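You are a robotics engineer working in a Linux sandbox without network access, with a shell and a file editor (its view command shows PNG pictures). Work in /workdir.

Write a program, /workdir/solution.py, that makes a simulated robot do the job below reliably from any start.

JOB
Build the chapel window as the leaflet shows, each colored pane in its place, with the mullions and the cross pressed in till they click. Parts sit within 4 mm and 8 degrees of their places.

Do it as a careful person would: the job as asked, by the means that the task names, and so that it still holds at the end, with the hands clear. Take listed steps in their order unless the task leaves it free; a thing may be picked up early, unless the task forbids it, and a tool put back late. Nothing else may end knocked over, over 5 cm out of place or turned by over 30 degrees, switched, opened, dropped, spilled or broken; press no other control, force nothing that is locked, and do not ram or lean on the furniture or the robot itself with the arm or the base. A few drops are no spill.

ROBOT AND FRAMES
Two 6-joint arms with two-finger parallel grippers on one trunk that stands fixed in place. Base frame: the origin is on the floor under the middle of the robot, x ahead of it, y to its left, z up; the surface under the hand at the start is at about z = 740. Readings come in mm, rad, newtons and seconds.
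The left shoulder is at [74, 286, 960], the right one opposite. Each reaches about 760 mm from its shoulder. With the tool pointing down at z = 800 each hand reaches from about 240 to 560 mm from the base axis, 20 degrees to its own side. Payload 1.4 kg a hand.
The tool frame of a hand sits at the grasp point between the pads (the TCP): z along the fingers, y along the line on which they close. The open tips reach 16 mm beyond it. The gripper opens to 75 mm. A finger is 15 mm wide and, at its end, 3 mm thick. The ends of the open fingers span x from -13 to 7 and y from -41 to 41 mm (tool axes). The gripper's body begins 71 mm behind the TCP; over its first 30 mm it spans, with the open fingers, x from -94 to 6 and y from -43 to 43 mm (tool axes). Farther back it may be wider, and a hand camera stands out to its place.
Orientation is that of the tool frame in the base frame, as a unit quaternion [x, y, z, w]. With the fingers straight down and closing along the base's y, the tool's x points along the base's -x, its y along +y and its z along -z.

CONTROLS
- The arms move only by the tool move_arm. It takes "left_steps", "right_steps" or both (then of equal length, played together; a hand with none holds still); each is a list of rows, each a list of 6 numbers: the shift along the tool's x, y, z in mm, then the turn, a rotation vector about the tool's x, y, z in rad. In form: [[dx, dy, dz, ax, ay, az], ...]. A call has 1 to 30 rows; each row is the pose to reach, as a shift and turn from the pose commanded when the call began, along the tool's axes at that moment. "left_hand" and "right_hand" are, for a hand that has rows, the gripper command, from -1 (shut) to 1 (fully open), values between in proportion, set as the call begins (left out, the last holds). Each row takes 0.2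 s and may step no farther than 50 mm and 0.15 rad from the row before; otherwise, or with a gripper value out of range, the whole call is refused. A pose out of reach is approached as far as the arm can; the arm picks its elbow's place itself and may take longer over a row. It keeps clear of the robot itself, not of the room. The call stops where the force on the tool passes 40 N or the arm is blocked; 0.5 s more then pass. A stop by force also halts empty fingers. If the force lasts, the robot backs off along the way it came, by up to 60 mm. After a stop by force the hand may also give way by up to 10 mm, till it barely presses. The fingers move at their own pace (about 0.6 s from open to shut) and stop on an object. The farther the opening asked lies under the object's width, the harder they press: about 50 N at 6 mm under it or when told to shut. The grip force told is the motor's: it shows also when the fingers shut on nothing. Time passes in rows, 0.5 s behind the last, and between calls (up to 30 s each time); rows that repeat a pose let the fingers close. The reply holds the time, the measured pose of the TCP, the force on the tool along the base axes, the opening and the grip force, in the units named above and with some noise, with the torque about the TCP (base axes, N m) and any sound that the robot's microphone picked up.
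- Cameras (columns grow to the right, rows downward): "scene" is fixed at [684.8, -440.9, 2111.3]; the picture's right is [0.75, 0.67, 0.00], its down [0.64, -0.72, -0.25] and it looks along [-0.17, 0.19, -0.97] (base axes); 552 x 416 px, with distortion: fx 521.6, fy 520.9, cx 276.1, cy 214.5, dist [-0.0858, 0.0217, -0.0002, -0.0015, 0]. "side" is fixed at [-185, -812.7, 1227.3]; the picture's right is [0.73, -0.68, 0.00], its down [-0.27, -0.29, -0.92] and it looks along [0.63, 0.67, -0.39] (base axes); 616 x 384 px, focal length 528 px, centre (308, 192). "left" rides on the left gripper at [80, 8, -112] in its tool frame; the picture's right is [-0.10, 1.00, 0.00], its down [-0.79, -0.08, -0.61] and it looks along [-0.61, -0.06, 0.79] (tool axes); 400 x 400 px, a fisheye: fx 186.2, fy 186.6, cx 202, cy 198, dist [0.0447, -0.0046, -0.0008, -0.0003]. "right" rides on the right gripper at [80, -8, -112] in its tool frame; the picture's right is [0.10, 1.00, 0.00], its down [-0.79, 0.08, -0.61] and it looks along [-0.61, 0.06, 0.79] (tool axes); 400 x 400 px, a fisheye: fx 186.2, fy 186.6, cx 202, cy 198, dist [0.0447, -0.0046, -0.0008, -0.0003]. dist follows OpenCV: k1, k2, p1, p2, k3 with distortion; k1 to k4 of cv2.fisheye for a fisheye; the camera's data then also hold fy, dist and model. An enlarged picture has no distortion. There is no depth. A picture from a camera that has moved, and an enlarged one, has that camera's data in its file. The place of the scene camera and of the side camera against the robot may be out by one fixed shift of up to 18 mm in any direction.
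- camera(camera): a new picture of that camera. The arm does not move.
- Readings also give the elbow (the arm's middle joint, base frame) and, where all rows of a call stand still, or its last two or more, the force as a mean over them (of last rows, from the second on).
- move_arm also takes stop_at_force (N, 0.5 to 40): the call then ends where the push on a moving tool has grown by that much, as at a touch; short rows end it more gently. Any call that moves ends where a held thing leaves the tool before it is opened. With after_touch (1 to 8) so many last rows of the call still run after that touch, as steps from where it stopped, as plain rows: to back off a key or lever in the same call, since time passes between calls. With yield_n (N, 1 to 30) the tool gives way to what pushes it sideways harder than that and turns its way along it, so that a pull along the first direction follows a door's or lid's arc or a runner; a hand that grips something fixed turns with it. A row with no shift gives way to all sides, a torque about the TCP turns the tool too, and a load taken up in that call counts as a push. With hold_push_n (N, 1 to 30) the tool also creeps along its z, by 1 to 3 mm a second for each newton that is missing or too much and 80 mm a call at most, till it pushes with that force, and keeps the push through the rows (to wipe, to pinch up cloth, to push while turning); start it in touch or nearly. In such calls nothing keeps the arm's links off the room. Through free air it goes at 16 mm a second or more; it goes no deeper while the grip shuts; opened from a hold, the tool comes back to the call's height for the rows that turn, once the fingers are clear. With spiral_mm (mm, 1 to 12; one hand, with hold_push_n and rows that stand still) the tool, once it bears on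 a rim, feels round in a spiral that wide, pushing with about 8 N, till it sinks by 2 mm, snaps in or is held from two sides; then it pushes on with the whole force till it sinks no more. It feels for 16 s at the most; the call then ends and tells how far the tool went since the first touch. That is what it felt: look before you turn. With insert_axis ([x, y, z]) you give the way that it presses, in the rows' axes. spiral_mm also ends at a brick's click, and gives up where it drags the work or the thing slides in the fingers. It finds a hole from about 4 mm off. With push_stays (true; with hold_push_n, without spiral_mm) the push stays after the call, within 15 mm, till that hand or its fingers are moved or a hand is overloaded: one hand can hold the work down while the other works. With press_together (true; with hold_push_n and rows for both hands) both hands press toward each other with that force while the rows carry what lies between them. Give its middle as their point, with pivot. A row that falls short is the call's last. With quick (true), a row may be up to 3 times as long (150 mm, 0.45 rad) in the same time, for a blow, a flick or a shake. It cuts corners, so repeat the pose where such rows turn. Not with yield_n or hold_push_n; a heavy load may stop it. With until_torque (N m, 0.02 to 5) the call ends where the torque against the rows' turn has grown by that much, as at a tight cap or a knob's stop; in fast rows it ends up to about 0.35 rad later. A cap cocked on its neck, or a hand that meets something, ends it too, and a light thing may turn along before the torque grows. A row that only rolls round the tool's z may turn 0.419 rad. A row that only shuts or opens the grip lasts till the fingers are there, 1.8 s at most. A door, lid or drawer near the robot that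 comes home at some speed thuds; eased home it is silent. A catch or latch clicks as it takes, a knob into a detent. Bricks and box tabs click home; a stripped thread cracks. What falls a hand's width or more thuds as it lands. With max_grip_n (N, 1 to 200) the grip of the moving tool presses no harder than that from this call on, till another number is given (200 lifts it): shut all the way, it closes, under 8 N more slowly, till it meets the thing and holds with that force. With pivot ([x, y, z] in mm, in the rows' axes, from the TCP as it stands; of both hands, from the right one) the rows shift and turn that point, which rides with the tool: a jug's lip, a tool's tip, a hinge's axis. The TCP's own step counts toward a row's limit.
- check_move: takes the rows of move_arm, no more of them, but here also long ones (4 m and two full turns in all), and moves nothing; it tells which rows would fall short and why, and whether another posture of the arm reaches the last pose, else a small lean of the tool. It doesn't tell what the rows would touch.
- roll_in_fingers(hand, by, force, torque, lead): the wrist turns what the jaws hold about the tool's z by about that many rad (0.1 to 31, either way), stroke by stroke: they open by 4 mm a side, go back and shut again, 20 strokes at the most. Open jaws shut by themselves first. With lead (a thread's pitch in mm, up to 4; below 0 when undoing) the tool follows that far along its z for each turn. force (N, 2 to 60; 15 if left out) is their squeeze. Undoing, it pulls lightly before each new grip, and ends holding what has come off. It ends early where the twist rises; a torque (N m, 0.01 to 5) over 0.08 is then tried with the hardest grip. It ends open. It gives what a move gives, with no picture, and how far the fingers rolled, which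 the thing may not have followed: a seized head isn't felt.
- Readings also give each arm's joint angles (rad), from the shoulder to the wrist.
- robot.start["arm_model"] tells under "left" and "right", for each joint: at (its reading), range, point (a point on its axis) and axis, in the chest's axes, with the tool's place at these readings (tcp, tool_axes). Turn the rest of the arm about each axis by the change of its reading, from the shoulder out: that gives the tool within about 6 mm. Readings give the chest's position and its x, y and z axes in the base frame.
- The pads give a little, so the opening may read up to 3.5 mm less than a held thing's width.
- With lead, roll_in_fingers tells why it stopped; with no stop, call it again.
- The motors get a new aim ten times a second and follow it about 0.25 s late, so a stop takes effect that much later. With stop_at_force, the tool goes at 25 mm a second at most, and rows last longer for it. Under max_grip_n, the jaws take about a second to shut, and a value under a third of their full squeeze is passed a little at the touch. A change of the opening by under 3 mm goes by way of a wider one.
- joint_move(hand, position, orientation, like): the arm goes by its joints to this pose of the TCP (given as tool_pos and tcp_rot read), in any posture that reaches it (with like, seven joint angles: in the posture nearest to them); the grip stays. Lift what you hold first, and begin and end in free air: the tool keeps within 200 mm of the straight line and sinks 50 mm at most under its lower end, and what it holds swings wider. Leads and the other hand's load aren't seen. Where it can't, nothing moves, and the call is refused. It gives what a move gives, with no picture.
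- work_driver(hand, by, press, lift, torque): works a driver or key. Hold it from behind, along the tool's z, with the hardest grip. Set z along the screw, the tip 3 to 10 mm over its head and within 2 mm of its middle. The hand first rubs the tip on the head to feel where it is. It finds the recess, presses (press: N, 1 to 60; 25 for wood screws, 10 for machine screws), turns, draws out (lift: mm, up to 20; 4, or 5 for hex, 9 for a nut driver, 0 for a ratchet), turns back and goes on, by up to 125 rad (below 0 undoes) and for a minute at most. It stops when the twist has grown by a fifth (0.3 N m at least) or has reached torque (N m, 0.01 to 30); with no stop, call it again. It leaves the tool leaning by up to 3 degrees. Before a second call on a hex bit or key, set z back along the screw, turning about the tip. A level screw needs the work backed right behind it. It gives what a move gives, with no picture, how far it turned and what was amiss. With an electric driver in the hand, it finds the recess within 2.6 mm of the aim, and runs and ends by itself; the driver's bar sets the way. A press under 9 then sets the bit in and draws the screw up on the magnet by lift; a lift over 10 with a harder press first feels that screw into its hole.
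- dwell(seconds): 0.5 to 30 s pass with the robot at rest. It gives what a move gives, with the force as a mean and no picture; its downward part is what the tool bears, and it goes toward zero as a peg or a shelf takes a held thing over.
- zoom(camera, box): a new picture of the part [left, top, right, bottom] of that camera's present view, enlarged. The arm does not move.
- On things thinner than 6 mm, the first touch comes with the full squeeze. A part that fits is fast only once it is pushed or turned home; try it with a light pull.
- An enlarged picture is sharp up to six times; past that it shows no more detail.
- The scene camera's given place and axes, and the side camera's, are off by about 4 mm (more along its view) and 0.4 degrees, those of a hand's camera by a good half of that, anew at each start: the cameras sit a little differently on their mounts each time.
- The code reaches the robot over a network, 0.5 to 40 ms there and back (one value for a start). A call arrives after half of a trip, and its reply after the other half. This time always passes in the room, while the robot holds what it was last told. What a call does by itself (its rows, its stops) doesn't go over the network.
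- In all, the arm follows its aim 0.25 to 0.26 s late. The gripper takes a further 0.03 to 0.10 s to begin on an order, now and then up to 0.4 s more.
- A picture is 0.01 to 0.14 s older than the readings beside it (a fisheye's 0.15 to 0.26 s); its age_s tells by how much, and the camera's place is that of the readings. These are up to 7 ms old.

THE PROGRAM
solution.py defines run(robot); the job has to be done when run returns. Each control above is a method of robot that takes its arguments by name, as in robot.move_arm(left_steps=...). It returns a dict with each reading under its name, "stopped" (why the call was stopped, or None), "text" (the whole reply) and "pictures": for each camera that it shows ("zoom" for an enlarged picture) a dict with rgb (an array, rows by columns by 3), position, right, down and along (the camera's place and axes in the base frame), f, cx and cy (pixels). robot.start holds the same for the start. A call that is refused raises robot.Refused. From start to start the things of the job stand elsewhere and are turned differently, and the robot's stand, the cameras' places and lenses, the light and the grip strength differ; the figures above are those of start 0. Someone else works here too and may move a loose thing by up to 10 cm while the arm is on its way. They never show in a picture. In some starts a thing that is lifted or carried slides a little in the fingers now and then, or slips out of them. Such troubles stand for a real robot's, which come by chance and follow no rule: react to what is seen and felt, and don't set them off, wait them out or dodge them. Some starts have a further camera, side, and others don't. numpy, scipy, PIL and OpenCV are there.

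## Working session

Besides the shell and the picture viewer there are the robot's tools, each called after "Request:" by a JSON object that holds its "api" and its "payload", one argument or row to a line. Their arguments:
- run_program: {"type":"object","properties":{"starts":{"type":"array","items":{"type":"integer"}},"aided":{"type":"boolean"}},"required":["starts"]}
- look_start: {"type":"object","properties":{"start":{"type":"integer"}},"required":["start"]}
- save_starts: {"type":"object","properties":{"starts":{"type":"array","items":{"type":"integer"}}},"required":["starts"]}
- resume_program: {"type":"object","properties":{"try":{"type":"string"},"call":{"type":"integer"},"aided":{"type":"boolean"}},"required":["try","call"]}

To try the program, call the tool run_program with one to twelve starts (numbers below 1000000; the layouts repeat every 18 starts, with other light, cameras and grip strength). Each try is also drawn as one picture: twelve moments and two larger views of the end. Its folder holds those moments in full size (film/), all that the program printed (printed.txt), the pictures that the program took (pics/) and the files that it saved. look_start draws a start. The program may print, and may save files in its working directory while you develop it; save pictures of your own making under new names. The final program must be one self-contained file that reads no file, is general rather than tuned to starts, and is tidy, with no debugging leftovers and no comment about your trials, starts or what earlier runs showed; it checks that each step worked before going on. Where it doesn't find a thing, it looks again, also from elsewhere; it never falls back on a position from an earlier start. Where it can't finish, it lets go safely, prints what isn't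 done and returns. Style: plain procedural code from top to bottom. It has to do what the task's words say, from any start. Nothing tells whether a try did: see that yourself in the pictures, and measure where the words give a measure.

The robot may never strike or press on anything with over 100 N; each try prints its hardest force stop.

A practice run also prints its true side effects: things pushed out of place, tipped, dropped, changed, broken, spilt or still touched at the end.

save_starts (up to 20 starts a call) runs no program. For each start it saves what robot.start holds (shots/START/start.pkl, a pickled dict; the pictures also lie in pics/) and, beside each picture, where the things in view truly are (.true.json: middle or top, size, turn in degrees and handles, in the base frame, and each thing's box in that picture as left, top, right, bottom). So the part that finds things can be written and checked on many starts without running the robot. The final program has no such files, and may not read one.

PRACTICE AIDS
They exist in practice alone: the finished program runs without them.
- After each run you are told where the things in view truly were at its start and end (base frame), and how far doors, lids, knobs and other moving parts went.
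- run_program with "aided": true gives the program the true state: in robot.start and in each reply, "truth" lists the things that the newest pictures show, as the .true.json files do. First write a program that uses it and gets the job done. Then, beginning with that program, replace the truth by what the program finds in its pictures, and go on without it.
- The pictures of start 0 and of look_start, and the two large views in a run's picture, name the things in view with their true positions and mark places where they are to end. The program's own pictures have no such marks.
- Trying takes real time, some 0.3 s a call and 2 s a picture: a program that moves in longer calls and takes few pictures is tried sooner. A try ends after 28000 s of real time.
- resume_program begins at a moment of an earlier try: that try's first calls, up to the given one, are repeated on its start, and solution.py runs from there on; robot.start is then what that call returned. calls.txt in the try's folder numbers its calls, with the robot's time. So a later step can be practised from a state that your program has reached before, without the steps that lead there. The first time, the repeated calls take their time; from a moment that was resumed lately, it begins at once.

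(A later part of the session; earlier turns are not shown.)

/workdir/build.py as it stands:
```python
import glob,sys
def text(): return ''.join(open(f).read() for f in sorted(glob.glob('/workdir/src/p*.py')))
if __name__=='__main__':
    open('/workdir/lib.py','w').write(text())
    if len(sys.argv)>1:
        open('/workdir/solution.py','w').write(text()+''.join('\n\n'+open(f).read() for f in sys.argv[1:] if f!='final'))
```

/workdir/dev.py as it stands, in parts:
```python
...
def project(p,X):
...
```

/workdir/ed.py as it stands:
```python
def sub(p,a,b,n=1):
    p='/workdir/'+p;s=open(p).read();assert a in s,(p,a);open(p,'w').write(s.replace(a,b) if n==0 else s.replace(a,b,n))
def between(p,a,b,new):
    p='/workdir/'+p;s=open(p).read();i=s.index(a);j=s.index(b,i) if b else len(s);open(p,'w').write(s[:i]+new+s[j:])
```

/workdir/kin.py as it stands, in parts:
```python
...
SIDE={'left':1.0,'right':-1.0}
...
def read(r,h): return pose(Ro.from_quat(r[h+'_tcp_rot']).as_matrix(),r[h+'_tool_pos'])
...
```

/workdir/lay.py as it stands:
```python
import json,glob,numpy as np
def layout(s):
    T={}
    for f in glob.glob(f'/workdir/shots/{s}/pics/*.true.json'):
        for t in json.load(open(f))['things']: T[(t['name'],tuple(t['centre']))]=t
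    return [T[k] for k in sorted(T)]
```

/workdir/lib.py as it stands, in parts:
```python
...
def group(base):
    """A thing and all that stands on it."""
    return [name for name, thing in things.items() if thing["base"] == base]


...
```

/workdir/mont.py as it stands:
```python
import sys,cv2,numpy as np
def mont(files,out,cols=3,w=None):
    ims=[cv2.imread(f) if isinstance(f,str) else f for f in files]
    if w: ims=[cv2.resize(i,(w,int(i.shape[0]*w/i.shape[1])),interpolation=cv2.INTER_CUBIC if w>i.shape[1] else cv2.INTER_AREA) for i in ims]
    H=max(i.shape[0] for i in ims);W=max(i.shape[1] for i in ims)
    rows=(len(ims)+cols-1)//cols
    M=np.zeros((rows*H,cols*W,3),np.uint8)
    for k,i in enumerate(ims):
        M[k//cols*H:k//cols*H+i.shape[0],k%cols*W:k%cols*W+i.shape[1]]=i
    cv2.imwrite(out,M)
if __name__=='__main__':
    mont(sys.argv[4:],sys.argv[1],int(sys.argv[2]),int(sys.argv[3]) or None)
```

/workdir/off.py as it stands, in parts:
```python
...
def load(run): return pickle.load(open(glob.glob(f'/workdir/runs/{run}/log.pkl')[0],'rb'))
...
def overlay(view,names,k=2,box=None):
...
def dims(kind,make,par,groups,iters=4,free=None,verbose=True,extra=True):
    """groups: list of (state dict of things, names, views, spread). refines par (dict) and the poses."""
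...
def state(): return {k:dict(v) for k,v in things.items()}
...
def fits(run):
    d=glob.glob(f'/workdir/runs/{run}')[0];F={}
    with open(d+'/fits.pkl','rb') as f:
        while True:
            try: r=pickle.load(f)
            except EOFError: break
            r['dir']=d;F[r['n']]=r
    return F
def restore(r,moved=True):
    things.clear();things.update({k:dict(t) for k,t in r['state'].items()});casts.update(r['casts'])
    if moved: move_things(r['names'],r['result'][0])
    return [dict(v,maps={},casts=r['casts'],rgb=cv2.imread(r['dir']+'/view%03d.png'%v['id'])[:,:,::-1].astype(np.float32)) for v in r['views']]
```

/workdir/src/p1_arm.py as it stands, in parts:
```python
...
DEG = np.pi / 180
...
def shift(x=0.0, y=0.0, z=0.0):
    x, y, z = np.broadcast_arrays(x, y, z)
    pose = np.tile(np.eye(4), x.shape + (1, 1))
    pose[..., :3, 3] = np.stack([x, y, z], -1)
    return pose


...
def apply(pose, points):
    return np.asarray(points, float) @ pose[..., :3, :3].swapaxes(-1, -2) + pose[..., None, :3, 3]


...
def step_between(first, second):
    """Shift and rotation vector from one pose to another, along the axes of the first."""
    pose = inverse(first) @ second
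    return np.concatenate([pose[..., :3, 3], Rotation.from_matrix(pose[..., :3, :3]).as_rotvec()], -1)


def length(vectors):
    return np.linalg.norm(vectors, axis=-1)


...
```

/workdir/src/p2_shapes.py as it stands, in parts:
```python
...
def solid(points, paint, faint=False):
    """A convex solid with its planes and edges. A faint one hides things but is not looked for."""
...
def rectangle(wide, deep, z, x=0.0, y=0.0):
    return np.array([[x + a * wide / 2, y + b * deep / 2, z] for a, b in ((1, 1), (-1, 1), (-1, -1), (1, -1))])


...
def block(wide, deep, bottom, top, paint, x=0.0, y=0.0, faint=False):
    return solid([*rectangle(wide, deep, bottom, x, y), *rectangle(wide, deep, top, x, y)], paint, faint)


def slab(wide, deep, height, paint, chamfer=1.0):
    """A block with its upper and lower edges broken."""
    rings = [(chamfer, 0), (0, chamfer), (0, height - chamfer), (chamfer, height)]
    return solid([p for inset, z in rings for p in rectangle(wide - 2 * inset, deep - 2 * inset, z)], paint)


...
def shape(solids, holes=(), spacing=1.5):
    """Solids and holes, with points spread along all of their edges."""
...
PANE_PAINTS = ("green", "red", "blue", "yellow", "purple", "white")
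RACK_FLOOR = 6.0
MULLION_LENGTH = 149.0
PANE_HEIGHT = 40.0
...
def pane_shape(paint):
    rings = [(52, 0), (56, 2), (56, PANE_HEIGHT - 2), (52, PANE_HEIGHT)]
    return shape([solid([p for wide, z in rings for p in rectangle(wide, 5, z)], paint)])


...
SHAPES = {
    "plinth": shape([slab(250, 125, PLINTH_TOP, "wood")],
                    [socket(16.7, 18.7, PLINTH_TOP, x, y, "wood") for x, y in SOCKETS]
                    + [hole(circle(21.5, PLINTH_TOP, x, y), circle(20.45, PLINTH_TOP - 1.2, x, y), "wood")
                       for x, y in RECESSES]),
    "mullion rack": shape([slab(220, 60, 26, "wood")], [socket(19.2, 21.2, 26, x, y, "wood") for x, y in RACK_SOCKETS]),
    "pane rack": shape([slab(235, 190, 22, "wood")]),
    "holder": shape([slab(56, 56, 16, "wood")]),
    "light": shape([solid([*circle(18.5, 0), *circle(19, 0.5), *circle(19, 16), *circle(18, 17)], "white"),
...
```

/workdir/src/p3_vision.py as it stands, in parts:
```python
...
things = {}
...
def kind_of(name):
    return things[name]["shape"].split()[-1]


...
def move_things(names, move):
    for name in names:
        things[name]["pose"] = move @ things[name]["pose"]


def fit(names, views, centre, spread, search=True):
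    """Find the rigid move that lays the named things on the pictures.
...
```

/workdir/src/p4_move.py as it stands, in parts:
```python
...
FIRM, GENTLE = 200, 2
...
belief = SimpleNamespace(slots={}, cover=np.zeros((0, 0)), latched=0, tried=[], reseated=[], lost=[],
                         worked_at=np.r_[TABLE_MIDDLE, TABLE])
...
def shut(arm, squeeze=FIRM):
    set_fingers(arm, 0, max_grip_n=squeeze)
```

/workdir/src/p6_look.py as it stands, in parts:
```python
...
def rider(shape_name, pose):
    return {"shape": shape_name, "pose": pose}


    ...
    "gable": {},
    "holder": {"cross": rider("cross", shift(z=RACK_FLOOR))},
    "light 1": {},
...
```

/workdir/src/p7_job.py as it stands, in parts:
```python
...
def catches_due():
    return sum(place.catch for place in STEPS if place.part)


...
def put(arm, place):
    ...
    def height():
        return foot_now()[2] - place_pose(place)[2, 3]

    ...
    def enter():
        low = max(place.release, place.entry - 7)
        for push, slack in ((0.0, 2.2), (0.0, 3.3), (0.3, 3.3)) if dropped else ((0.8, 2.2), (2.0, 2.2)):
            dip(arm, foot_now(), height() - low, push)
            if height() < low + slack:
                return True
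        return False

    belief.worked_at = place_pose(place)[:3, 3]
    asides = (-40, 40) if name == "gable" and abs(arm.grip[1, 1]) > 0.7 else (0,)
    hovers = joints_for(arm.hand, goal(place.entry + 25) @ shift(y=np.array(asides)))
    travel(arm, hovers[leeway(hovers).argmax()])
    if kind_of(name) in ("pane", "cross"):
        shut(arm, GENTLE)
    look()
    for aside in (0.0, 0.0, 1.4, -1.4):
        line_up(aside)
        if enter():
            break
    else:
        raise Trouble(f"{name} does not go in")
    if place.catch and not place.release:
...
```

```bash
cd /workdir && cat off.py && echo ------- && cat t56.py && echo ------- && cat e11.py && ls runs | tail -22
```

```text
import os;os.environ["OPENBLAS_NUM_THREADS"]="1"
# offline helpers: exec after lib
import pickle,glob,time,sys
import build
exec(build.text())
import kin
from mont import mont
from lay import layout
np.set_printoptions(precision=3,suppress=True,linewidth=200)
def load(run): return pickle.load(open(glob.glob(f'/workdir/runs/{run}/log.pkl')[0],'rb'))
def startof(s): return pickle.load(open(f'/workdir/shots/{s}/start.pkl','rb'))
def tp(t): return shift(*t['centre'][:2],t['foot_top_z'][0])@turn(Z,t['yaw']*DEG)
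def world(s):
    things.clear();L=layout(s);g=lambda n:[t for t in L if n in t['name']]
    things['plinth']={'shape':'plinth','pose':tp(g('plinth')[0])}
    things['gable']={'shape':'gable','pose':tp(g('gable')[0])}
    for i,t in enumerate(g('light')): things[f'light{i}']={'shape':'light','pose':tp(t)}
    for i,t in enumerate(g('pane')): things[f'pane{i}']={'shape':t['name'],'pose':tp(t)}
    things['pane rack']={'shape':'pane rack','pose':tp(g('white')[0])@shift(z=-6)}
    m=sorted(g('mull'),key=lambda t:-t['centre'][1]);a,b=np.array(m[0]['centre']),np.array(m[2]['centre'])
    R=on_table(*(a+(b-a)*.75)[:2],np.arctan2(*(b-a)[1::-1]))
    things['mullion rack']={'shape':'mullion rack','pose':R}
    for i,(x,y) in enumerate(RACK_SOCKETS): things[f'mullion{i}']={'shape':'mullion','pose':R@shift(x,y,6)}
    for c,p in startof(s)['pictures'].items(): learn_cast(make_view(c,p))
def hand(p):
    for k in [k for k in things if k.startswith(('finger','palm'))]: del things[k]
    if p['cam'] in SIDE:
        T=kin.read(p['r'],p['cam']);o=p['r'][p['cam']+'_opening']/2
        things['finger+']={'shape':'finger+','pose':T@shift(y=o)};things['finger-']={'shape':'finger-','pose':T@shift(y=-o)};things['palm']={'shape':'palm','pose':T}
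def overlay(view,names,k=2,box=None):
    im=cv2.resize(view['rgb'].astype(np.uint8)[:,:,::-1],None,fx=k,fy=k,interpolation=cv2.INTER_CUBIC)
    e=visible_edges(view,names,900)
    if len(e['at']):
        u=project(view,e['at']);o,c=edge_offsets(view,e,u,2)
        for p,oo,cc,cr,sc in zip(u,o,c,e['crease'],e['scale']):
            good=cc>.3 and abs(oo)<.4+2*np.hypot(.3,.15*sc)
            cv2.circle(im,tuple(int(round(((x+.5)*k-.5)*8)) for x in p),7,((255,255,0) if good else (255,0,255)) if cr else ((0,255,0) if good else (0,0,255)),-1,cv2.LINE_AA,3)
    if box is not None: im=im[int(max(0,box[1])*k):int(box[3]*k),int(max(0,box[0])*k):int(box[2]*k)]
    return im
def dims(kind,make,par,groups,iters=4,free=None,verbose=True,extra=True):
    """groups: list of (state dict of things, names, views, spread). refines par (dict) and the poses."""
    keys=[k for k in par if free is None or k in free];bias=np.zeros(3)
    for it in range(iters):
        SHAPES[kind]=make(**par);base=SHAPES[kind]['edges']['at'];SHAPES[kind]['edges']['index']=np.arange(len(base))
        for s in SHAPES.values():
            if s is not SHAPES[kind]: s['edges']['index']=-np.ones(len(s['edges']['at']),int)
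        dP=[]
        for k in keys:
            E0=SHAPES[kind]['edges'];E1=make(**{**par,k:par[k]+2e-3})['edges']
            key=lambda E:np.c_[E['at'],(E['first']+E['second'])*.3]
            from scipy.spatial import cKDTree
            dd,ii=cKDTree(key(E1)).query(key(E0));dP.append((E1['at'][ii]-base)/2e-3*(dd<.02)[:,None])
        dP=np.stack(dP,-1);n=len(keys)+3;H=np.eye(n)*0.3;g=np.zeros(n);F=[];R=[]
        if not extra: H[-3:,-3:]+=np.eye(3)*1e9
        for st,names,views,spread in groups:
            things.clear();things.update(st);casts.update(views[0].get('casts',{}))
            c=things[names[0]]['pose'][:3,3]
            D,f,_=fit(names,views,c,spread,False);move_things(names,D);F.append(f)
            A=[];b=[]
            for v in views:
              for nm in names:
                e=visible_edges(v,[nm])
                if len(e['at'])<3: continue
                u,J=pixel_slopes(v,e['at'],c);o,cl=edge_offsets(v,e,u,4 if it<iters-2 else 2)
                Jn=np.einsum('ni,nia->na',e['normal'],J)
                Jp=np.einsum('na,ab,nbk->nk',Jn[:,:3],things[nm]['pose'][:3,:3],dP[e['index']])*(e['index']>=0)[:,None]
                con=(sample(v['rgb'],(u+2*e['normal'])[None])-sample(v['rgb'],(u-2*e['normal'])[None]))[0].mean(-1)
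                Jx=np.c_[e['normal'],np.tanh(con/40)]
                noise=np.hypot(.3,.1*e['scale']);r=o-Jx@bias
                w=np.sqrt(cl*np.where(e['crease'],.3,1)*min(1,60/len(u))/noise**2/(1+(r/((4 if it<iters-2 else 2)*noise))**2)**2)
                A.append(np.c_[Jp,Jx,Jn@spread]*w[:,None]);b.append(r*w);R+=list(r[cl>.5])
            if not A: continue
            A=np.vstack(A);b=np.concatenate(b);M=A.T@A;y=A.T@b
            K=M[:n,n:]@np.linalg.inv(M[n:,n:]+np.eye(spread.shape[1]))
            H+=M[:n,:n]-K@M[n:,:n];g+=y[:n]-K@y[n:]
        d=np.linalg.solve(H,g);sd=np.sqrt(np.diag(np.linalg.inv(H)))
        for k,x in zip(keys,d): par[k]+=x
        bias+=d[-3:]
        if verbose: print('found %.2f mad %.2f'%(np.mean(F),np.median(np.abs(R))),' '.join('%s=%.2f(%.2f)'%(k,par[k],s) for k,s in zip(keys,sd)),'bias',bias)
    SHAPES[kind]=make(**par)
    for s in SHAPES.values(): s['edges'].pop('index',None)
    return par
def state(): return {k:dict(v) for k,v in things.items()}
def cast_from(P):
    for cam in {p['cam'] for p in P}:
        C=[]
        for p in [p for p in P if p['cam']==cam and (p.get('model'))][:5]:
            learn_cast(make_view(cam,p));C.append(casts[cam])
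        C=[c for c in C if c.any()]
        if C: casts[cam]=np.median(C,0)
WIDE=np.diag([8,8,8,.05,.05,.05])
def aligned(run,s,names,select=lambda p:True):
    """groups of pictures with the world moved onto them"""
    P=load(run)['pics'];world(s);cast_from(P);W=state();G=[]
    for i,p in enumerate(P):
        if p['cam'] not in SIDE: continue
        v=make_view(p['cam'],p);v['casts']=dict(casts);v['p']=p;v['i']=i
        if not p.get('model'):
            if G and G[-1][2][0]['i']+len(G[-1][2])==i: G[-1][2].append(v)
            continue
        if not select(p): continue
        things.clear();things.update({k:dict(t) for k,t in W.items()});hand(p);T=kin.read(p['r'],p['cam'])
        D,f,S=fit(names,[v],T[:3,3]-T[:3,2]*100,WIDE);move_things(list(W),D);v['found']=f
        if f>.45: G.append((state(),names,[v],WIDE))
    return G
def fits(run):
    d=glob.glob(f'/workdir/runs/{run}')[0];F={}
    with open(d+'/fits.pkl','rb') as f:
        while True:
            try: r=pickle.load(f)
            except EOFError: break
            r['dir']=d;F[r['n']]=r
    return F
def restore(r,moved=True):
    things.clear();things.update({k:dict(t) for k,t in r['state'].items()});casts.update(r['casts'])
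    if moved: move_things(r['names'],r['result'][0])
    return [dict(v,maps={},casts=r['casts'],rgb=cv2.imread(r['dir']+'/view%03d.png'%v['id'])[:,:,::-1].astype(np.float32)) for v in r['views']]
-------
# replay of the in-hand fits with other rules; error against truth
exec(open('off.py').read())
import multiprocessing as mp
def recs(d):
    with open(d+'/sights.pkl','rb') as f:
        while True:
            try: yield pickle.load(f)
            except EOFError: return
def episodes(run):
    F=fits(run);S=[r for r in recs('runs/'+run)];eps=[];cur=None
    for n in sorted(F):
        r=F[n];nm=r['names'][0];th=r['state'][nm]
        if th['base'] in SIDE and 'finger' not in nm:
            palm=r['state'][th['base']+' palm']['pose']
            if len(r['views'])==1:
                if not cur or cur['looks'] or cur['name']!=nm:
                    cur=dict(run=run,name=nm,hand=th['base'],grip=inverse(palm)@th['pose'],looks=[],shape=th['shape'],n=n);eps.append(cur)
            elif cur and cur['name']==nm and (not cur['looks'] or cur['looks'][-1]['r']['views'][0]['id']!=r['views'][0]['id']):
                s=next((s for s in S if s.get('fit',0)>n),None);m=n
                while m in F and F[m]['names']==[nm]: m+=1
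                if m not in F or F[m]['state'][nm]['base'] not in SIDE: continue
                old=inverse(F[m]['state'][th['base']+' palm']['pose'])@F[m]['state'][nm]['pose']
                cur['looks'].append(dict(r=r,palm=palm,old=old,s=s if s and s['held']==nm and s['base']=='plinth' and s['ok'] and s['n']==2 else None))
    return eps
def error(s,grip):
    if not s: return None
    T=s['truth'] or [];pl=[t for t in T if 'plinth' in t['name']];sh=s['part']['shape'];pts=SHAPES[sh]['points']
    tool=tool_at(s['hand'],s['read']+s['after']);pose=tool@grip
    mid=apply(pose,[(pts.min(0)+pts.max(0))/2])[0];c=[t for t in T if sh.split()[-1] in t['name']]
    if not c or not pl: return None
    t=min(c,key=lambda t:length(np.array(t['centre'])-mid));P=s['P1'];Pt=tp(pl[0])
    if Pt[:3,0]@P[:3,0]<0: Pt=Pt@turn(Z,np.pi)
    e=P[:3,:3].T@(mid-P[:3,3])-Pt[:3,:3].T@(np.array(t['centre'])-Pt[:3,3])
    if length(e)>20: return None
    away=P[:3,:3].T@unit(np.r_[(mid-s['eye'][:3,3])[:2],0]);return np.array([e@away,e@np.cross([0,0,1],away),e[2]])
def replay(ep):
    arm=SimpleNamespace(held=ep['name'],grip=ep['grip'],opening=50,width=50);out=[]
    for L in ep['looks']:
        views=restore(L['r'],False);arm.tool=L['palm'];things[arm.held]['pose']=arm.tool@arm.grip
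        LOG.clear();seen=check_grip(arm,views);s=L['s']
        old=L['old']
        foot=lambda g:(things[arm.held]['pose']@inverse(arm.grip)@g)[:3,3]
        out.append(dict(n=L['r']['n'],new=error(s,arm.grip),old=error(s,old),nom=error(s,ep['grip']),seen=seen,log=list(LOG),
             dn=step_between(ep['grip'],arm.grip),do=step_between(ep['grip'],old),edge=abs(ep['grip'][1,1])>.7))
    return (ep['run'],ep['name'],ep['shape'],out)
LOG=[];_fit=fit
def fit(*a,**k):
    r=_fit(*a,**k);LOG.append(round(float(r[1]),2));return r
if __name__=='__main__':
    if len(sys.argv)>3: exec(open(sys.argv[3]).read())
    runs=[os.path.basename(d) for p in sys.argv[1].split(',') for d in sorted(glob.glob('runs/%s*'%p))]
    eps=[e for r in runs for e in episodes(r) if sys.argv[2]=='all' or any(k in e['shape'] for k in sys.argv[2].split(','))]
    with mp.Pool(2) as p: R=p.map(replay,eps,1)
    pickle.dump(R,open('/tmp/t56.pkl','wb'));G={}
    for run,name,shape,out in R:
        if not out: continue
        o=out[-1]
        if max(length(o['dn'][:3]),length(o['do'][:3]))>3.6 or not all(x['seen'] for x in out) or o['new'] is not None and length(o['new'])>2.6:
            print(run[4:],name,o['n'],'edge' if o['edge'] else 'broad','new',o['new'] if o['new'] is None else o['new'].round(1),'old',o['old'] if o['old'] is None else o['old'].round(1),'dn',o['dn'][:3].round(1),(o['dn'][3:]/DEG).round(1),'do',o['do'][:3].round(1),[x['log'] for x in out[:3]])
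        if o['new'] is not None: G.setdefault((shape.split()[-1],bool(o['edge'])),[]).append([o['new'],o['old'],o['nom']])
    for k,v in sorted(G.items()):
        v=np.array(v);print(k,len(v),*['%s %s sd %s'%(t,v[:,i].mean(0).round(2),v[:,i].std(0).round(2)) for i,t in enumerate(('new','old','nom'))])
-------
STEPS[:]=STEPS[2:9]+STEPS[-2:]
TRIALS={'cross':[(0,0),(1.5,0),(-1.5,0),(0,1.2),(2.5,0),(-2.5,0)],'pane':[(1.6,0),(-1.6,0),(0,1.2),(2.2,0),(-2.2,0),(0,-1.2)]}
DEV.off=None;DEV.again=False
class Again(Exception): pass
_settle2=settle
def settle(arm,goal,tip,*a,**k):
    if DEV.off and arm.held and len(a)==3:
        away=unit(np.r_[(apply(arm.tool,[tip])[0]-(arm.tool@arm.mount)[:3,3])[:2],0])
        goal=shift(*(away*DEV.off[0]+np.cross([0,0,1],away)*DEV.off[1]))@goal
    return _settle2(arm,goal,tip,*a,**k)
_dip2=dip
def dip(arm,*a):
    _dip2(arm,*a);say('grip',DEV.last[arm.hand+'_grasp_force'],arm.opening);DEV.off=None
    if arm.held and kind_of(arm.held) in TRIALS:
        v=picture(arm);z=close_up(arm,v,outline_of(arm.held));cv2.imwrite('dip_%04d.png'%DEV.calls,overlay(z,[arm.held]))
_let2=let_go
def let_go(arm,place):
    if DEV.again: raise Again()
    _let2(arm,place)
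_set=set_fingers
def set_fingers(arm,o,**k):
    _set(arm,o,**k);say('fingers',round(o,1),k,arm.opening,DEV.last[arm.hand+'_grasp_force'])
_put2=put
def put(arm,place):
    kind=kind_of(arm.held)
    for _ in range({'cross':6,'pane':2}.get(kind,0)):
        if not TRIALS[kind] or belief.latched<4: break
        DEV.off=TRIALS[kind].pop(0);DEV.again=True;say('TRIAL',kind,DEV.off)
        try: _put2(arm,place)
        except Again: pass
        finally: DEV.again=False;DEV.off=None
        dip_=_dip2(arm,middle_of(arm.held),-14,0.0);slide(arm,shift(z=12)@arm.tool)
        g=arm.grip;check_grip(arm);d=step_between(g,arm.grip);say('MOVED in fingers',d[:3].round(1),(d[3:]/DEG).round(1))
    say('TRIAL final');_put2(arm,place)
def secure_stop():
    if STEPS[-1].part: belief.latched=5
    else: _sec()
_sec=secure;secure=secure_stop
031_start42
031_start45
032_start37
032_start40
032_start43
032_start47
032_start48
032_start49
032_start50
032_start51
033_start52
033_start53
033_start54
033_start55
033_start56
033_start59
033_start65
033_start69
034_start53
034_start54
034_start55
034_start59
```

```bash
cd /workdir && cat > t57.py <<'E'
# cross dimensions from logged fits
exec(open('off.py').read())
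def make(wx=10,wy=10,top=66,bar=38,by=10.2,z0=40.3,z1=50.2,ci=1.5,ch=1.5,foot=0.):
    post=[*rectangle(wx-2*ci,wy-2*ci,foot),*rectangle(wx,wy,foot+ch),*rectangle(wx,wy,top)]
    return shape([solid(post,'gold'),block(bar,by,z0,z1,'gold')],spacing=1.0)
G={'holder':[],'hand':[],'seat':[]}
for d in sorted(glob.glob('runs/03[2-4]_*')):
    F=fits(os.path.basename(d));seen=set()
    for n,r in F.items():
        if r['names']==['cross'] and r['result'][1]>.6:
            key=r['views'][0]['id'],r['views'][-1]['id']
            if tuple(sorted(key)) in seen: continue
            seen.add(tuple(sorted(key)))
            b=r['state']['cross']['base'];k='holder' if b=='holder' else 'hand' if b in SIDE else 'seat'
            if k=='hand' and len(r['views'])<2: continue
            G[k].append(r)
print({k:len(v) for k,v in G.items()})
def groups(k,spread,every=1):
    out=[]
    for r in G[k][::every]:
        v=restore(r);P=things['cross']['pose'];out.append((state(),['cross'],v,np.kron(np.eye(2),P[:3,:3])*spread))
    return out
par0=dict(wx=10,wy=10,top=66,bar=38,by=10.2,z0=40.3,z1=50.2,ci=1.5,ch=1.5,foot=0.)
if __name__=='__main__':
  for k,spread,free,every in [('holder',[.5,.5,.1,.02,.02,.02],'wx wy top bar by z0 z1',1),('seat',[.5,.5,.2,.02,.02,.02],'wx wy top bar by z0 z1',1),('hand',[2,2,2,.02,.02,.02],'wx wy by z0 z1 ci ch',2)]:
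    print(k);dims('cross',make,dict(par0),groups(k,spread,every),4,free.split(),extra=False)
E
time python3 t57.py
```

```text
{'holder': 18, 'hand': 157, 'seat': 50}
holder
found 0.85 mad 0.24 wx=10.18(0.09) wy=10.08(0.05) top=65.71(0.13) bar=38.44(0.15) by=10.35(0.12) z0=40.02(0.16) z1=49.63(0.16) bias [-0.  0.  0.]
found 0.85 mad 0.20 wx=10.21(0.09) wy=10.13(0.05) top=65.52(0.12) bar=38.57(0.14) by=10.48(0.13) z0=39.82(0.16) z1=49.38(0.15) bias [-0.  0.  0.]
found 0.85 mad 0.17 wx=10.19(0.10) wy=10.09(0.05) top=65.54(0.11) bar=38.61(0.15) by=10.49(0.13) z0=39.75(0.16) z1=49.35(0.15) bias [-0.  0.  0.]
found 0.84 mad 0.17 wx=10.18(0.10) wy=10.07(0.05) top=65.55(0.11) bar=38.64(0.16) by=10.45(0.12) z0=39.69(0.16) z1=49.35(0.15) bias [-0.  0.  0.]
seat
found 0.83 mad 0.26 wx=9.95(0.02) wy=9.90(0.02) top=66.08(0.04) bar=37.93(0.04) by=10.08(0.02) z0=40.36(0.04) z1=50.27(0.04) bias [-0. -0. -0.]
found 0.83 mad 0.28 wx=9.92(0.02) wy=9.86(0.02) top=66.14(0.04) bar=37.88(0.04) by=9.99(0.02) z0=40.40(0.04) z1=50.34(0.04) bias [-0. -0. -0.]
found 0.83 mad 0.25 wx=9.94(0.02) wy=9.82(0.02) top=66.19(0.05) bar=37.89(0.04) by=9.97(0.03) z0=40.44(0.05) z1=50.43(0.05) bias [-0. -0. -0.]
found 0.83 mad 0.22 wx=9.95(0.02) wy=9.79(0.02) top=66.23(0.05) bar=37.89(0.04) by=9.95(0.03) z0=40.47(0.05) z1=50.49(0.05) bias [-0. -0. -0.]
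hand
found 0.91 mad 0.28 wx=10.06(0.02) wy=10.05(0.01) by=10.16(0.04) z0=40.54(0.04) z1=50.36(0.04) ci=1.42(0.02) ch=1.56(0.02) bias [-0.  0. -0.]
found 0.91 mad 0.27 wx=10.13(0.02) wy=10.09(0.01) by=10.17(0.04) z0=40.67(0.04) z1=50.49(0.04) ci=1.28(0.03) ch=1.54(0.02) bias [-0.  0. -0.]
found 0.91 mad 0.22 wx=10.13(0.02) wy=10.11(0.01) by=10.23(0.05) z0=40.78(0.05) z1=50.59(0.04) ci=1.39(0.04) ch=1.51(0.03) bias [-0.  0. -0.]
found 0.92 mad 0.23 wx=10.14(0.02) wy=10.11(0.01) by=10.25(0.05) z0=40.88(0.05) z1=50.68(0.04) ci=1.43(0.04) ch=1.49(0.02) bias [-0.  0. -0.]
real	1m52.498s
user	1m46.928s
sys	0m2.436s
```

```bash
cd /workdir && cat > t58.py <<'E'
# holder dimensions from logged fits, cross as the ruler
exec(open('off.py').read())
print([(t['name'],t.get('size')) for t in layout(0)])
def make(w=56,d=56,h=16,c=1.0,z=0.):
    rings = [(c, z), (0, z+c), (0, h - c), (c, h)]
    return shape([solid([p for inset, zz in rings for p in rectangle(w - 2 * inset, d - 2 * inset, zz)], 'wood')])
R=[]
for d in sorted(glob.glob('runs/03[1-4]_*')):
    F=fits(os.path.basename(d))
    for n,r in F.items():
        if r['names'][0]=='holder' and r['result'][1]>.6 and r['views'][0]['camera']!='scene':
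            dist=length(r['views'][0]['pose'][:3,3]-r['state']['holder']['pose'][:3,3])
            if dist<260:R.append(r)
print(len(R))
G=[]
for r in R:
    v=restore(r);G.append((state(),['holder','cross'],v,np.diag([5,5,5,.01,.01,.02])))
dims('holder',make,dict(w=56,d=56,h=16,c=1.0,z=0.),G,5,['w','d','h','z'],extra=False)
ims=[]
for g in G[:6]:
    things.clear();things.update(g[0]);v=g[2][0];u=project(v,apply(things['holder']['pose'],[(0,0,30)]))[0]
    ims.append(cv2.resize(overlay(v,['holder','cross'],4,[u[0]-55,u[1]-55,u[0]+55,u[1]+55]),(440,440)))
cv2.imwrite('v/a.png',np.vstack([np.hstack(ims[:3]),np.hstack(ims[3:])]))
E
time python3 t58.py
```

```text
[('blue pane', [56.0, 5.0, 40.0]), ('blue pane', [56.0, 5.0, 40.0]), ('flameless tea light', [38.0, 38.0, 36.0]), ('flameless tea light', [38.0, 38.0, 36.0]), ('green pane', [56.0, 5.0, 40.0]), ('green pane', [56.0, 5.0, 40.0]), ('grooved mullion', [16.0, 18.0, 149.0]), ('grooved mullion', [16.0, 18.0, 149.0]), ('grooved mullion', [16.0, 18.0, 149.0]), ('purple pane', [56.0, 5.0, 40.0]), ('purple pane', [56.0, 5.0, 40.0]), ('red pane', [56.0, 5.0, 40.0]), ('white pane', [56.0, 5.0, 40.0]), ('window gable', [220.0, 31.0, 70.0]), ('window plinth', [250.0, 125.0, 24.0]), ('yellow pane', [56.0, 5.0, 40.0])]
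61Traceback (most recent call last):
  File "/workdir/t58.py", line 18, in <module>
    dims('holder',make,dict(w=56,d=56,h=16,c=1.0,z=0.),G,5,['w','d','h','z'],extra=False)
    ~~~~^^^^^^^^^^^^^^^^^^^^^^^^^^^^^^^^^^^^^^^^^^^^^^^^^^^^^^^^^^^^^^^^^^^^^^^^^^^^^^^^^
  File "<string>", line 58, in dims
  File "<string>", line 556, in fit
  File "<string>", line 542, in move_things
KeyError: 'cross'

real	0m10.114s
user	0m9.512s
sys	0m0.453s
```

```bash
cd /workdir && sed -i "s/if r\['names'\]\[0\]=='holder' and/if r['names']==['holder','cross'] and/" t58.py && time python3 t58.py
```

```text
[('blue pane', [56.0, 5.0, 40.0]), ('blue pane', [56.0, 5.0, 40.0]), ('flameless tea light', [38.0, 38.0, 36.0]), ('flameless tea light', [38.0, 38.0, 36.0]), ('green pane', [56.0, 5.0, 40.0]), ('green pane', [56.0, 5.0, 40.0]), ('grooved mullion', [16.0, 18.0, 149.0]), ('grooved mullion', [16.0, 18.0, 149.0]), ('grooved mullion', [16.0, 18.0, 149.0]), ('purple pane', [56.0, 5.0, 40.0]), ('purple pane', [56.0, 5.0, 40.0]), ('red pane', [56.0, 5.0, 40.0]), ('white pane', [56.0, 5.0, 40.0]), ('window gable', [220.0, 31.0, 70.0]), ('window plinth', [250.0, 125.0, 24.0]), ('yellow pane', [56.0, 5.0, 40.0])]
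60
found 0.89 mad 0.28 w=55.60(0.06) d=55.56(0.06) h=16.93(0.06) z=1.17(0.07) bias [ 0. -0.  0.]
found 0.90 mad 0.26 w=55.48(0.06) d=55.48(0.06) h=17.20(0.05) z=1.62(0.06) bias [ 0. -0.  0.]
found 0.90 mad 0.25 w=55.43(0.06) d=55.43(0.06) h=17.28(0.05) z=1.77(0.06) bias [ 0. -0.  0.]
found 0.90 mad 0.21 w=55.39(0.07) d=55.34(0.06) h=17.35(0.06) z=1.86(0.07) bias [ 0. -0.  0.]
found 0.90 mad 0.21 w=55.35(0.07) d=55.29(0.06) h=17.39(0.06) z=1.91(0.07) bias [ 0. -0.  0.]
real	0m42.171s
user	0m41.074s
sys	0m0.573s
```

View /workdir/v/a.png

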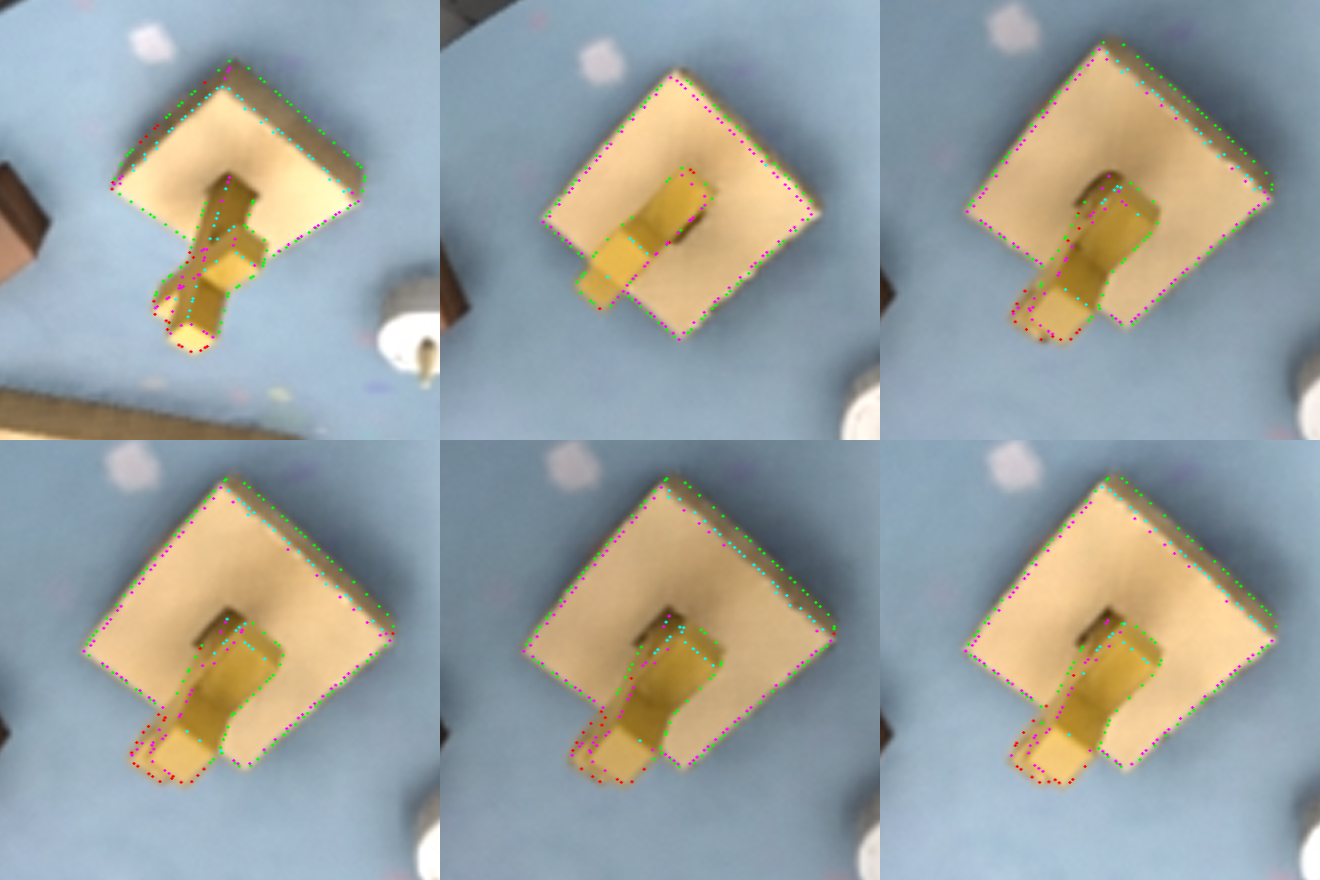

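```bash
cd /workdir && ls start0/pics shots/0 shots/0/pics | head -40; python3 -c "
import json,glob
for f in sorted(glob.glob('shots/*/pics/*.true.json')):
    d=json.load(open(f))
    L=d if isinstance(d,list) else d.get('things',d)
    for t in L:
        if 'cross' in str(t).lower() or 'hold' in str(t).lower(): print(f,t)
" | head
```

```text
shots/0:
pics
start.pkl

shots/0/pics:
000_left.json
000_left.png
000_left.true.json
000_right.json
000_right.png
000_right.true.json
000_scene.json
000_scene.png
000_scene.true.json
000_side.json
000_side.png
000_side.true.json

start0/pics:
000_left.json
000_left.png
000_right.json
000_right.png
000_scene.json
000_scene.png
000_side.json
000_side.png
```

View /workdir/start0/pics/000_scene.png

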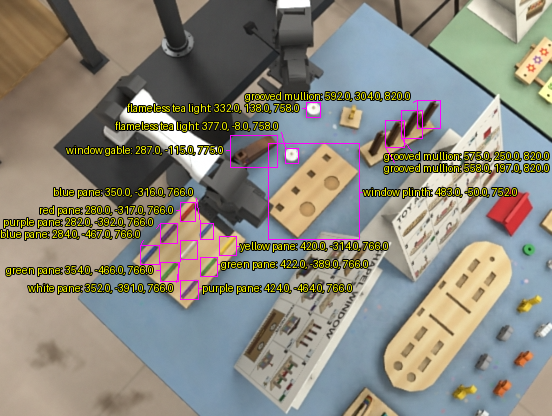

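```bash
cd /workdir && cat > t59.py <<'E'
# height of each rack's fit against the plinth's, in the same picture
exec(open('off.py').read())
import multiprocessing as mp
def one(d):
    F=fits(os.path.basename(d));out=[];seen=set()
    for n,r in F.items():
        if r['names'][0]=='holder' and r['result'][1]>.6 and r['views'][0]['camera']!='scene':
            v=restore(r);H=things['holder']['pose'];eye=v[0]['pose'][:3,3]
            for other in ('plinth','mullion rack','pane rack','light 1','light 2'):
                if other not in things or things[other]['base']!=other: continue
                P=things[other]['pose']
                if length((P-H)[:2,3])>230: continue
                v=restore(r)
                m,f,S=fit(group(other),v[:1],P[:3,3],np.diag([5,5,5,.002,.002,.01]))
                if f<.6 or length(S[2])>1.2: continue
                z1=(m@P)[2,3]
                m2,f2,S2=fit(['holder'],v[:1],H[:3,3],np.diag([5,5,8,.002,.002,.01]))
                out.append((other,(m2@H)[2,3]-z1,eye[2]-756,length(S[2]),length(S2[2]),length((P-H)[:2,3])))
    return out
if __name__=='__main__':
    with mp.Pool(2) as p: R=sum(p.map(one,sorted(glob.glob('runs/03[0-4]_*')),1),[])
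    for k in sorted({r[0] for r in R}):
        a=np.array([r[1:] for r in R if r[0]==k]);print(k,len(a),'dz',a[:,0].mean().round(2),'sd',a[:,0].std().round(2),'scale %',(100*a[:,0]/a[:,1]).mean().round(2),np.median(100*a[:,0]/a[:,1]).round(2),a[:,1:].mean(0).round(1))
E
time python3 t59.py
```

```text
light 1 9 dz -4.05 sd 2.35 scale % -3.54 -4.13 [118.2   0.7   0.4 128.1]
light 2 36 dz -9.09 sd 7.66 scale % -5.46 -3.02 [166.9   0.8   0.5 114.6]
mullion rack 163 dz -5.16 sd 5.36 scale % -2.74 -2.2 [179.4   0.5   1.  172.7]
plinth 75 dz -5.19 sd 6.2 scale % -2.43 -1.89 [194.8   0.4   1.3 212.4]
real	1m24.121s
user	2m29.055s
sys	0m1.278s
```

```bash
cd /workdir && python3 - <<'E'
s=open('t58.py').read()
s=s.replace("print([(t['name'],t.get('size')) for t in layout(0)])\n","")
s=s.replace("dims('holder',make,dict(w=56,d=56,h=16,c=1.0,z=0.),G,5,['w','d','h','z'],extra=False)",
"""SHAPES['cross']=shape([solid([*rectangle(7,7,0),*rectangle(10,10,1.5),*rectangle(10,10,66)],'gold'),block(38,10.02,40.2,50.2,'gold')],spacing=1.0)
dims('holder',make,dict(w=55.3,d=55.3,h=17.4,c=1.0,z=1.9),G,5,['w','d','h','z','c'],extra=False)""")
open('t58.py','w').write(s)
E
time python3 t58.py
```

```text
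60
found 0.90 mad 0.25 w=55.30(0.06) d=55.28(0.06) h=16.97(0.06) c=0.42(0.04) z=2.36(0.07) bias [0. 0. 0.]
found 0.89 mad 0.23 w=55.31(0.06) d=55.28(0.06) h=16.82(0.05) c=0.23(0.03) z=2.52(0.07) bias [0. 0. 0.]
found 0.89 mad 0.22 w=55.31(0.06) d=55.29(0.06) h=16.76(0.06) c=0.17(0.04) z=2.57(0.07) bias [0. 0. 0.]
found 0.90 mad 0.20 w=55.28(0.07) d=55.20(0.06) h=16.75(0.07) c=0.15(0.05) z=2.65(0.08) bias [0. 0. 0.]
found 0.89 mad 0.19 w=55.27(0.07) d=55.17(0.06) h=16.73(0.07) c=0.14(0.05) z=2.69(0.08) bias [0. 0. 0.]
real	0m47.452s
user	0m45.294s
sys	0m0.612s
```

```bash
cd /workdir && cat > t60.py <<'E'
# cross's place in the holder, with the new holder model
exec(open('off.py').read())
import multiprocessing as mp
SHAPES['holder']=shape([block(55,55,0,14,'wood')])
SHAPES['cross']=shape([solid([*rectangle(7,7,0),*rectangle(10,10,1.5),*rectangle(10,10,66)],'gold'),block(38,10.02,40.2,50.2,'gold')],spacing=1.0)
def one(d):
    F=fits(os.path.basename(d));out=[]
    for n,r in F.items():
        if r['names']==['holder','cross'] and r['result'][1]>.6 and r['views'][0]['camera']!='scene':
            v=restore(r);H=things['holder']['pose'];eye=v[0]['pose'][:3,3]
            if length(eye-H[:3,3])>230: continue
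            m,f,S=fit(['holder'],v,H[:3,3],np.diag([5,5,6,.005,.005,.02]));move_things(['holder','cross'],m)
            H1=things['holder']['pose'];C=things['cross']['pose']=shift(z=-3)@things['cross']['pose']
            fr=C@shift(z=6)
            m2,f2,S2=fit(['cross'],v,fr[:3,3],np.kron(np.eye(2),fr[:3,:3])*[.6,.6,2,.04,.04,.03])
            st=step_between(fr,m2@fr)
            out.append((d[-11:],n,f,f2,(H1-H)[2,3],*st[:3],*st[3:]/DEG))
    return out
if __name__=='__main__':
    with mp.Pool(2) as p: R=sum(p.map(one,sorted(glob.glob('runs/03[1-4]_*')),1),[])
    for r in R: print(r[0],r[1],np.round(r[2:],1))
    a=np.array([r[2:] for r in R]);print(np.median(a,0),a.std(0))
E
time python3 t60.py
```

```text
031_start37 78 [ 1.   0.6  2.1  0.1 -0.   1.2 -0.   0.1 -0.8]
031_start37 88 [ 1.   0.6  2.7  0.1  0.   1.2  0.   0.1 -0.7]
031_start37 98 [ 1.   0.6  2.2  0.1  0.1  0.9  0.2 -0.  -0.7]
031_start37 108 [ 1.   0.6  2.8  0.1 -0.   0.8  0.2 -0.  -0.3]
031_start37 118 [ 1.   0.6  2.6  0.1  0.   1.5  0.   0.3 -0.6]
031_start37 128 [ 1.   0.6  3.1 -0.   0.1  1.  -0.   0.4 -0.7]
031_start37 138 [ 1.   0.6  2.5  0.1 -0.1  1.2  0.   0.3 -0.6]
031_start37 148 [ 1.   0.5  2.7  0.1  0.1  1.3  0.2  0.2 -0.5]
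031_start37 158 [ 1.   0.6  2.7  0.1  0.   1.3 -0.   0.2 -0.8]
031_start39 249 [ 1.   1.   2.8 -0.3  0.2  0.1 -0.4 -0.  -0.3]
031_start39 251 [ 1.   1.   3.  -0.1 -0.  -0.1 -0.   0.3  0.4]
031_start42 315 [ 1.   0.9  3.3 -0.1  0.   0.1 -0.5  0.  -0.6]
031_start42 317 [ 1.   0.9  3.3 -0.2 -0.4 -0.2  1.1  0.   0.1]
031_start45 320 [ 1.   0.9  3.3  0.   0.7  0.1  0.9 -0.5  0.7]
031_start45 322 [ 1.   0.8  3.1 -0.3  0.1 -2.4  0.6 -5.   0.3]
032_start40 282 [ 1.   1.   2.5  0.   0.  -2.7 -0.2  3.2 -0.1]
032_start40 284 [ 0.9  0.8  1.9  0.   0.   0.2 -0.1  0.5  0.7]
032_start43 302 [ 1.   0.9  1.8 -0.1 -0.   0.5 -0.4  1.4 -0.7]
032_start43 304 [ 0.9  0.6  1.9 -0.1  0.1 -0.1  0.1 -1.8 -0.3]
032_start48 276 [ 1.   1.   2.2 -0.3  0.1 -0.1 -0.5  0.  -0.4]
032_start48 278 [ 1.   0.8  2.7 -0.1  0.1 -0.1  1.8 -0.1 -0.8]
032_start49 246 [ 1.   0.7  4.2  0.2 -0.2  0.7  1.  -0.6 -0.7]
032_start49 248 [ 1.   0.7  3.6 -0.1 -0.2  0.3  0.6  0.4 -0.3]
032_start50 315 [ 0.9  0.7  1.5 -0.2  0.2 -3.3 -1.2 -4.6 -1.1]
032_start50 317 [ 1.   0.8  2.4 -0.   0.1 -0.3 -0.1 -0.9 -0.7]
032_start51 257 [ 0.9  0.8  1.5 -0.   0.2  0.1 -0.3  0.3 -0.3]
032_start51 259 [ 1.   0.8  2.5 -0.1  0.4  0.2  0.4 -1.8 -1.6]
033_start52 234 [ 0.9  0.9  1.8  0.   0.2 -2.1 -0.5  2.1  1.4]
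033_start52 236 [ 1.   0.7  2.1 -0.1  0.1 -0.1  0.2  0.7  1. ]
033_start53 40 [ 0.9  0.8 -1.9 -0.9  0.1  2.1  0.  -0.6 -0.3]
033_start53 329 [ 1.   0.9  2.5 -0.1  0.1 -2.6 -0.   3.1 -1.1]
033_start53 331 [ 1.   0.9  2.2  0.1 -0.1  0.3  0.   1.1 -0.2]
033_start54 240 [ 1.   1.   3.  -0.   0.3  0.2 -0.5  0.4 -0.8]
033_start54 242 [ 1.   0.9  3.3  0.   0.2 -0.6  3.4  0.1  0.1]
033_start55 612 [ 1.   0.7  2.8  0.1 -0.1 -0.4  0.1 -0.2 -0.1]
033_start55 641 [ 0.9  1.   2.4 -0.   0.2 -2.5  0.1  2.5 -0.3]
033_start55 643 [ 1.   0.7  2.1  0.1 -0.1 -0.2  0.   0.8  0.7]
033_start56 358 [ 0.9  0.9  3.9 -0.1  0.1  0.2 -0.4 -0.1 -0. ]
033_start56 360 [ 1.   0.9  3.6 -0.2 -0.2 -0.5  1.6  0.2 -0.7]
033_start59 276 [ 1.   0.8  3.2  0.1  0.2  0.1 -0.1  0.5  0.2]
033_start59 277 [ 1.   0.8  2.9 -0.  -0.6  1.7 -0.2 -1.5 -0.9]
033_start59 279 [ 1.   0.9  3.   0.  -0.3  0.1 -0.2  1.7  1. ]
033_start65 265 [ 1.   1.   2.5 -0.  -0.   0.4  0.1  1.7 -0.3]
033_start65 267 [ 1.   0.7  2.  -0.1  0.2 -0.2  0.  -1.2  0.2]
033_start69 422 [ 1.   0.9  2.2  0.2  0.2  0.5 -0.1  1.7 -1. ]
033_start69 423 [ 0.9  0.8  2.5  0.  -0.2 -4.2  0.4 -4.4 -0.7]
033_start69 425 [ 1.   0.9  2.2 -0.2  0.1 -0.1  0.5 -2.   1.1]
034_start53 280 [ 1.   0.9  2.6  0.   0.1 -2.3 -0.5  2.7 -0.1]
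034_start53 282 [1.  0.9 2.3 0.  0.2 0.1 0.1 1.2 0.1]
034_start54 381 [ 1.   1.   3.4 -0.   0.2  0.5 -0.8 -0.4  0.3]
034_start54 383 [ 1.   1.   3.1  0.1 -0.   0.6  0.4 -0.1 -0.2]
034_start55 211 [ 1.   0.7  2.9  0.1 -0.1 -0.4  0.2 -0.  -0. ]
034_start55 283 [ 0.8  0.9  2.6 -0.2  0.2 -3.5  0.3 -1.3 -0.6]
034_start55 285 [ 0.9  0.6  2.2  0.1 -0.1  0.4 -0.2  0.8  0.2]
034_start59 276 [ 1.   0.8  3.4  0.   0.4  0.5  0.2  1.2 -0.9]
034_start59 277 [ 1.   1.   2.7  0.2  0.1  1.5  0.7 -0.9 -2.9]
034_start59 279 [ 1.   0.9  3.1 -0.  -0.3  0.5 -0.2  0.8 -0.4]
[ 0.986  0.837  2.618 -0.005  0.059  0.129  0.02   0.128 -0.328] [0.037 0.137 0.827 0.169 0.2   1.334 0.679 1.566 0.697]
real	0m8.361s
user	0m14.591s
sys	0m0.491s
```

```bash
cd /workdir && cp -r src src_old12 && python3 - <<'E'
from ed import sub
sub('src/p2_shapes.py','"holder": shape([slab(56, 56, 16, "wood")]),','"holder": shape([block(55, 55, 0, 14, "wood")]),')
sub('src/p2_shapes.py','RACK_FLOOR = 6.0\n','RACK_FLOOR, HOLDER_FLOOR = 6.0, 3.1\n')
sub('src/p2_shapes.py','rings = [(52, 0), (56, 2), (56, PANE_HEIGHT - 2), (52, PANE_HEIGHT)]','rings = [(52.4, 0), (56.4, 2), (56.4, PANE_HEIGHT - 2), (52.4, PANE_HEIGHT)]')
sub('src/p6_look.py','rider("cross", shift(z=RACK_FLOOR))','rider("cross", shift(z=HOLDER_FLOOR))')
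sub('src/p7_job.py','''    if kind_of(name) in ("pane", "cross"):
        shut(arm, GENTLE)''','''    if name == "cross":
        shut(arm, GENTLE)''')
sub('src/p7_job.py','''            if height() < low + slack:
''','''            if height() < low + slack or belief.latched > catches_due():
''')
E
awk 'length>120 {print FILENAME":"FNR": "length}' src/*.py; time python3 t56.py 033 pane | tail
```

```text
src/p2_shapes.py:100: 122
src/p3_vision.py:176: 125
src/p3_vision.py:356: 124
src/p4_move.py:29: 123
src/p4_move.py:71: 122
src/p5_plan.py:7: 125
src/p5_plan.py:74: 121
src/p5_plan.py:125: 121
src/p5_plan.py:158: 123
src/p5_plan.py:221: 124
src/p6_look.py:104: 121
src/p6_look.py:105: 125
src/p6_look.py:238: 122
src/p7_job.py:183: 134
src/p7_job.py:231: 121
src/p7_job.py:235: 122
src/p7_job.py:236: 121
src/p7_job.py:295: 122
start54 pane 7 147 broad new [-0.9  0.2  0.4] old [-1.5  0.1  0.7] dn [-0.2  2.8  1.6] [-0.3  0.1 -0.3] do [-0.3  3.3  1.9] [[0.91, 1.0], [1.0]]
start55 pane 6 198 broad new [ 2.6 -1.2 -1.2] old [ 2.4 -1.4 -1.2] dn [-0.1 -2.4 -0.6] [-0.4 -0.1 -0.1] do [-0.4 -2.5 -0.6] [[0.93, 0.95, 0.96], [0.78, 0.83, 0.84], [0.84, 0.83, 0.77]]
start56 pane 8 312 broad new [ 0.8 -0.5 -0.2] old [-0.1 -0.5 -0. ] dn [0.2 4.2 0.9] [ 0.3 -0.2 -0.2] do [0.2 4.6 1.1] [[0.64, 0.99], [0.99], [0.99]]
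start69 pane 5 287 broad new [0.4 0.4 0.2] old [-0.3  0.4  0.4] dn [-0.1  3.   1.3] [ 0.6 -0.1 -0. ] do [-0.1  3.6  1.5] [[0.63, 0.89, 0.88], [0.92, 0.92, 0.91]]
('pane', False) 62 new [ 0.29  0.02 -0.02] sd [0.67 0.44 0.47] old [-0.72  0.03  0.45] sd [0.91 0.48 0.74] nom [ 0.78 -0.05 -0.6 ] sd [1.04 0.44 0.5 ]
('pane', True) 11 new [ 0.47  0.29 -0.17] sd [0.91 0.37 0.78] old [-0.58  0.18  0.35] sd [0.95 0.4  0.59] nom [ 1.    0.17 -0.8 ] sd [0.8  0.44 0.42]
real	0m27.819s
user	0m52.645s
sys	0m1.033s
```

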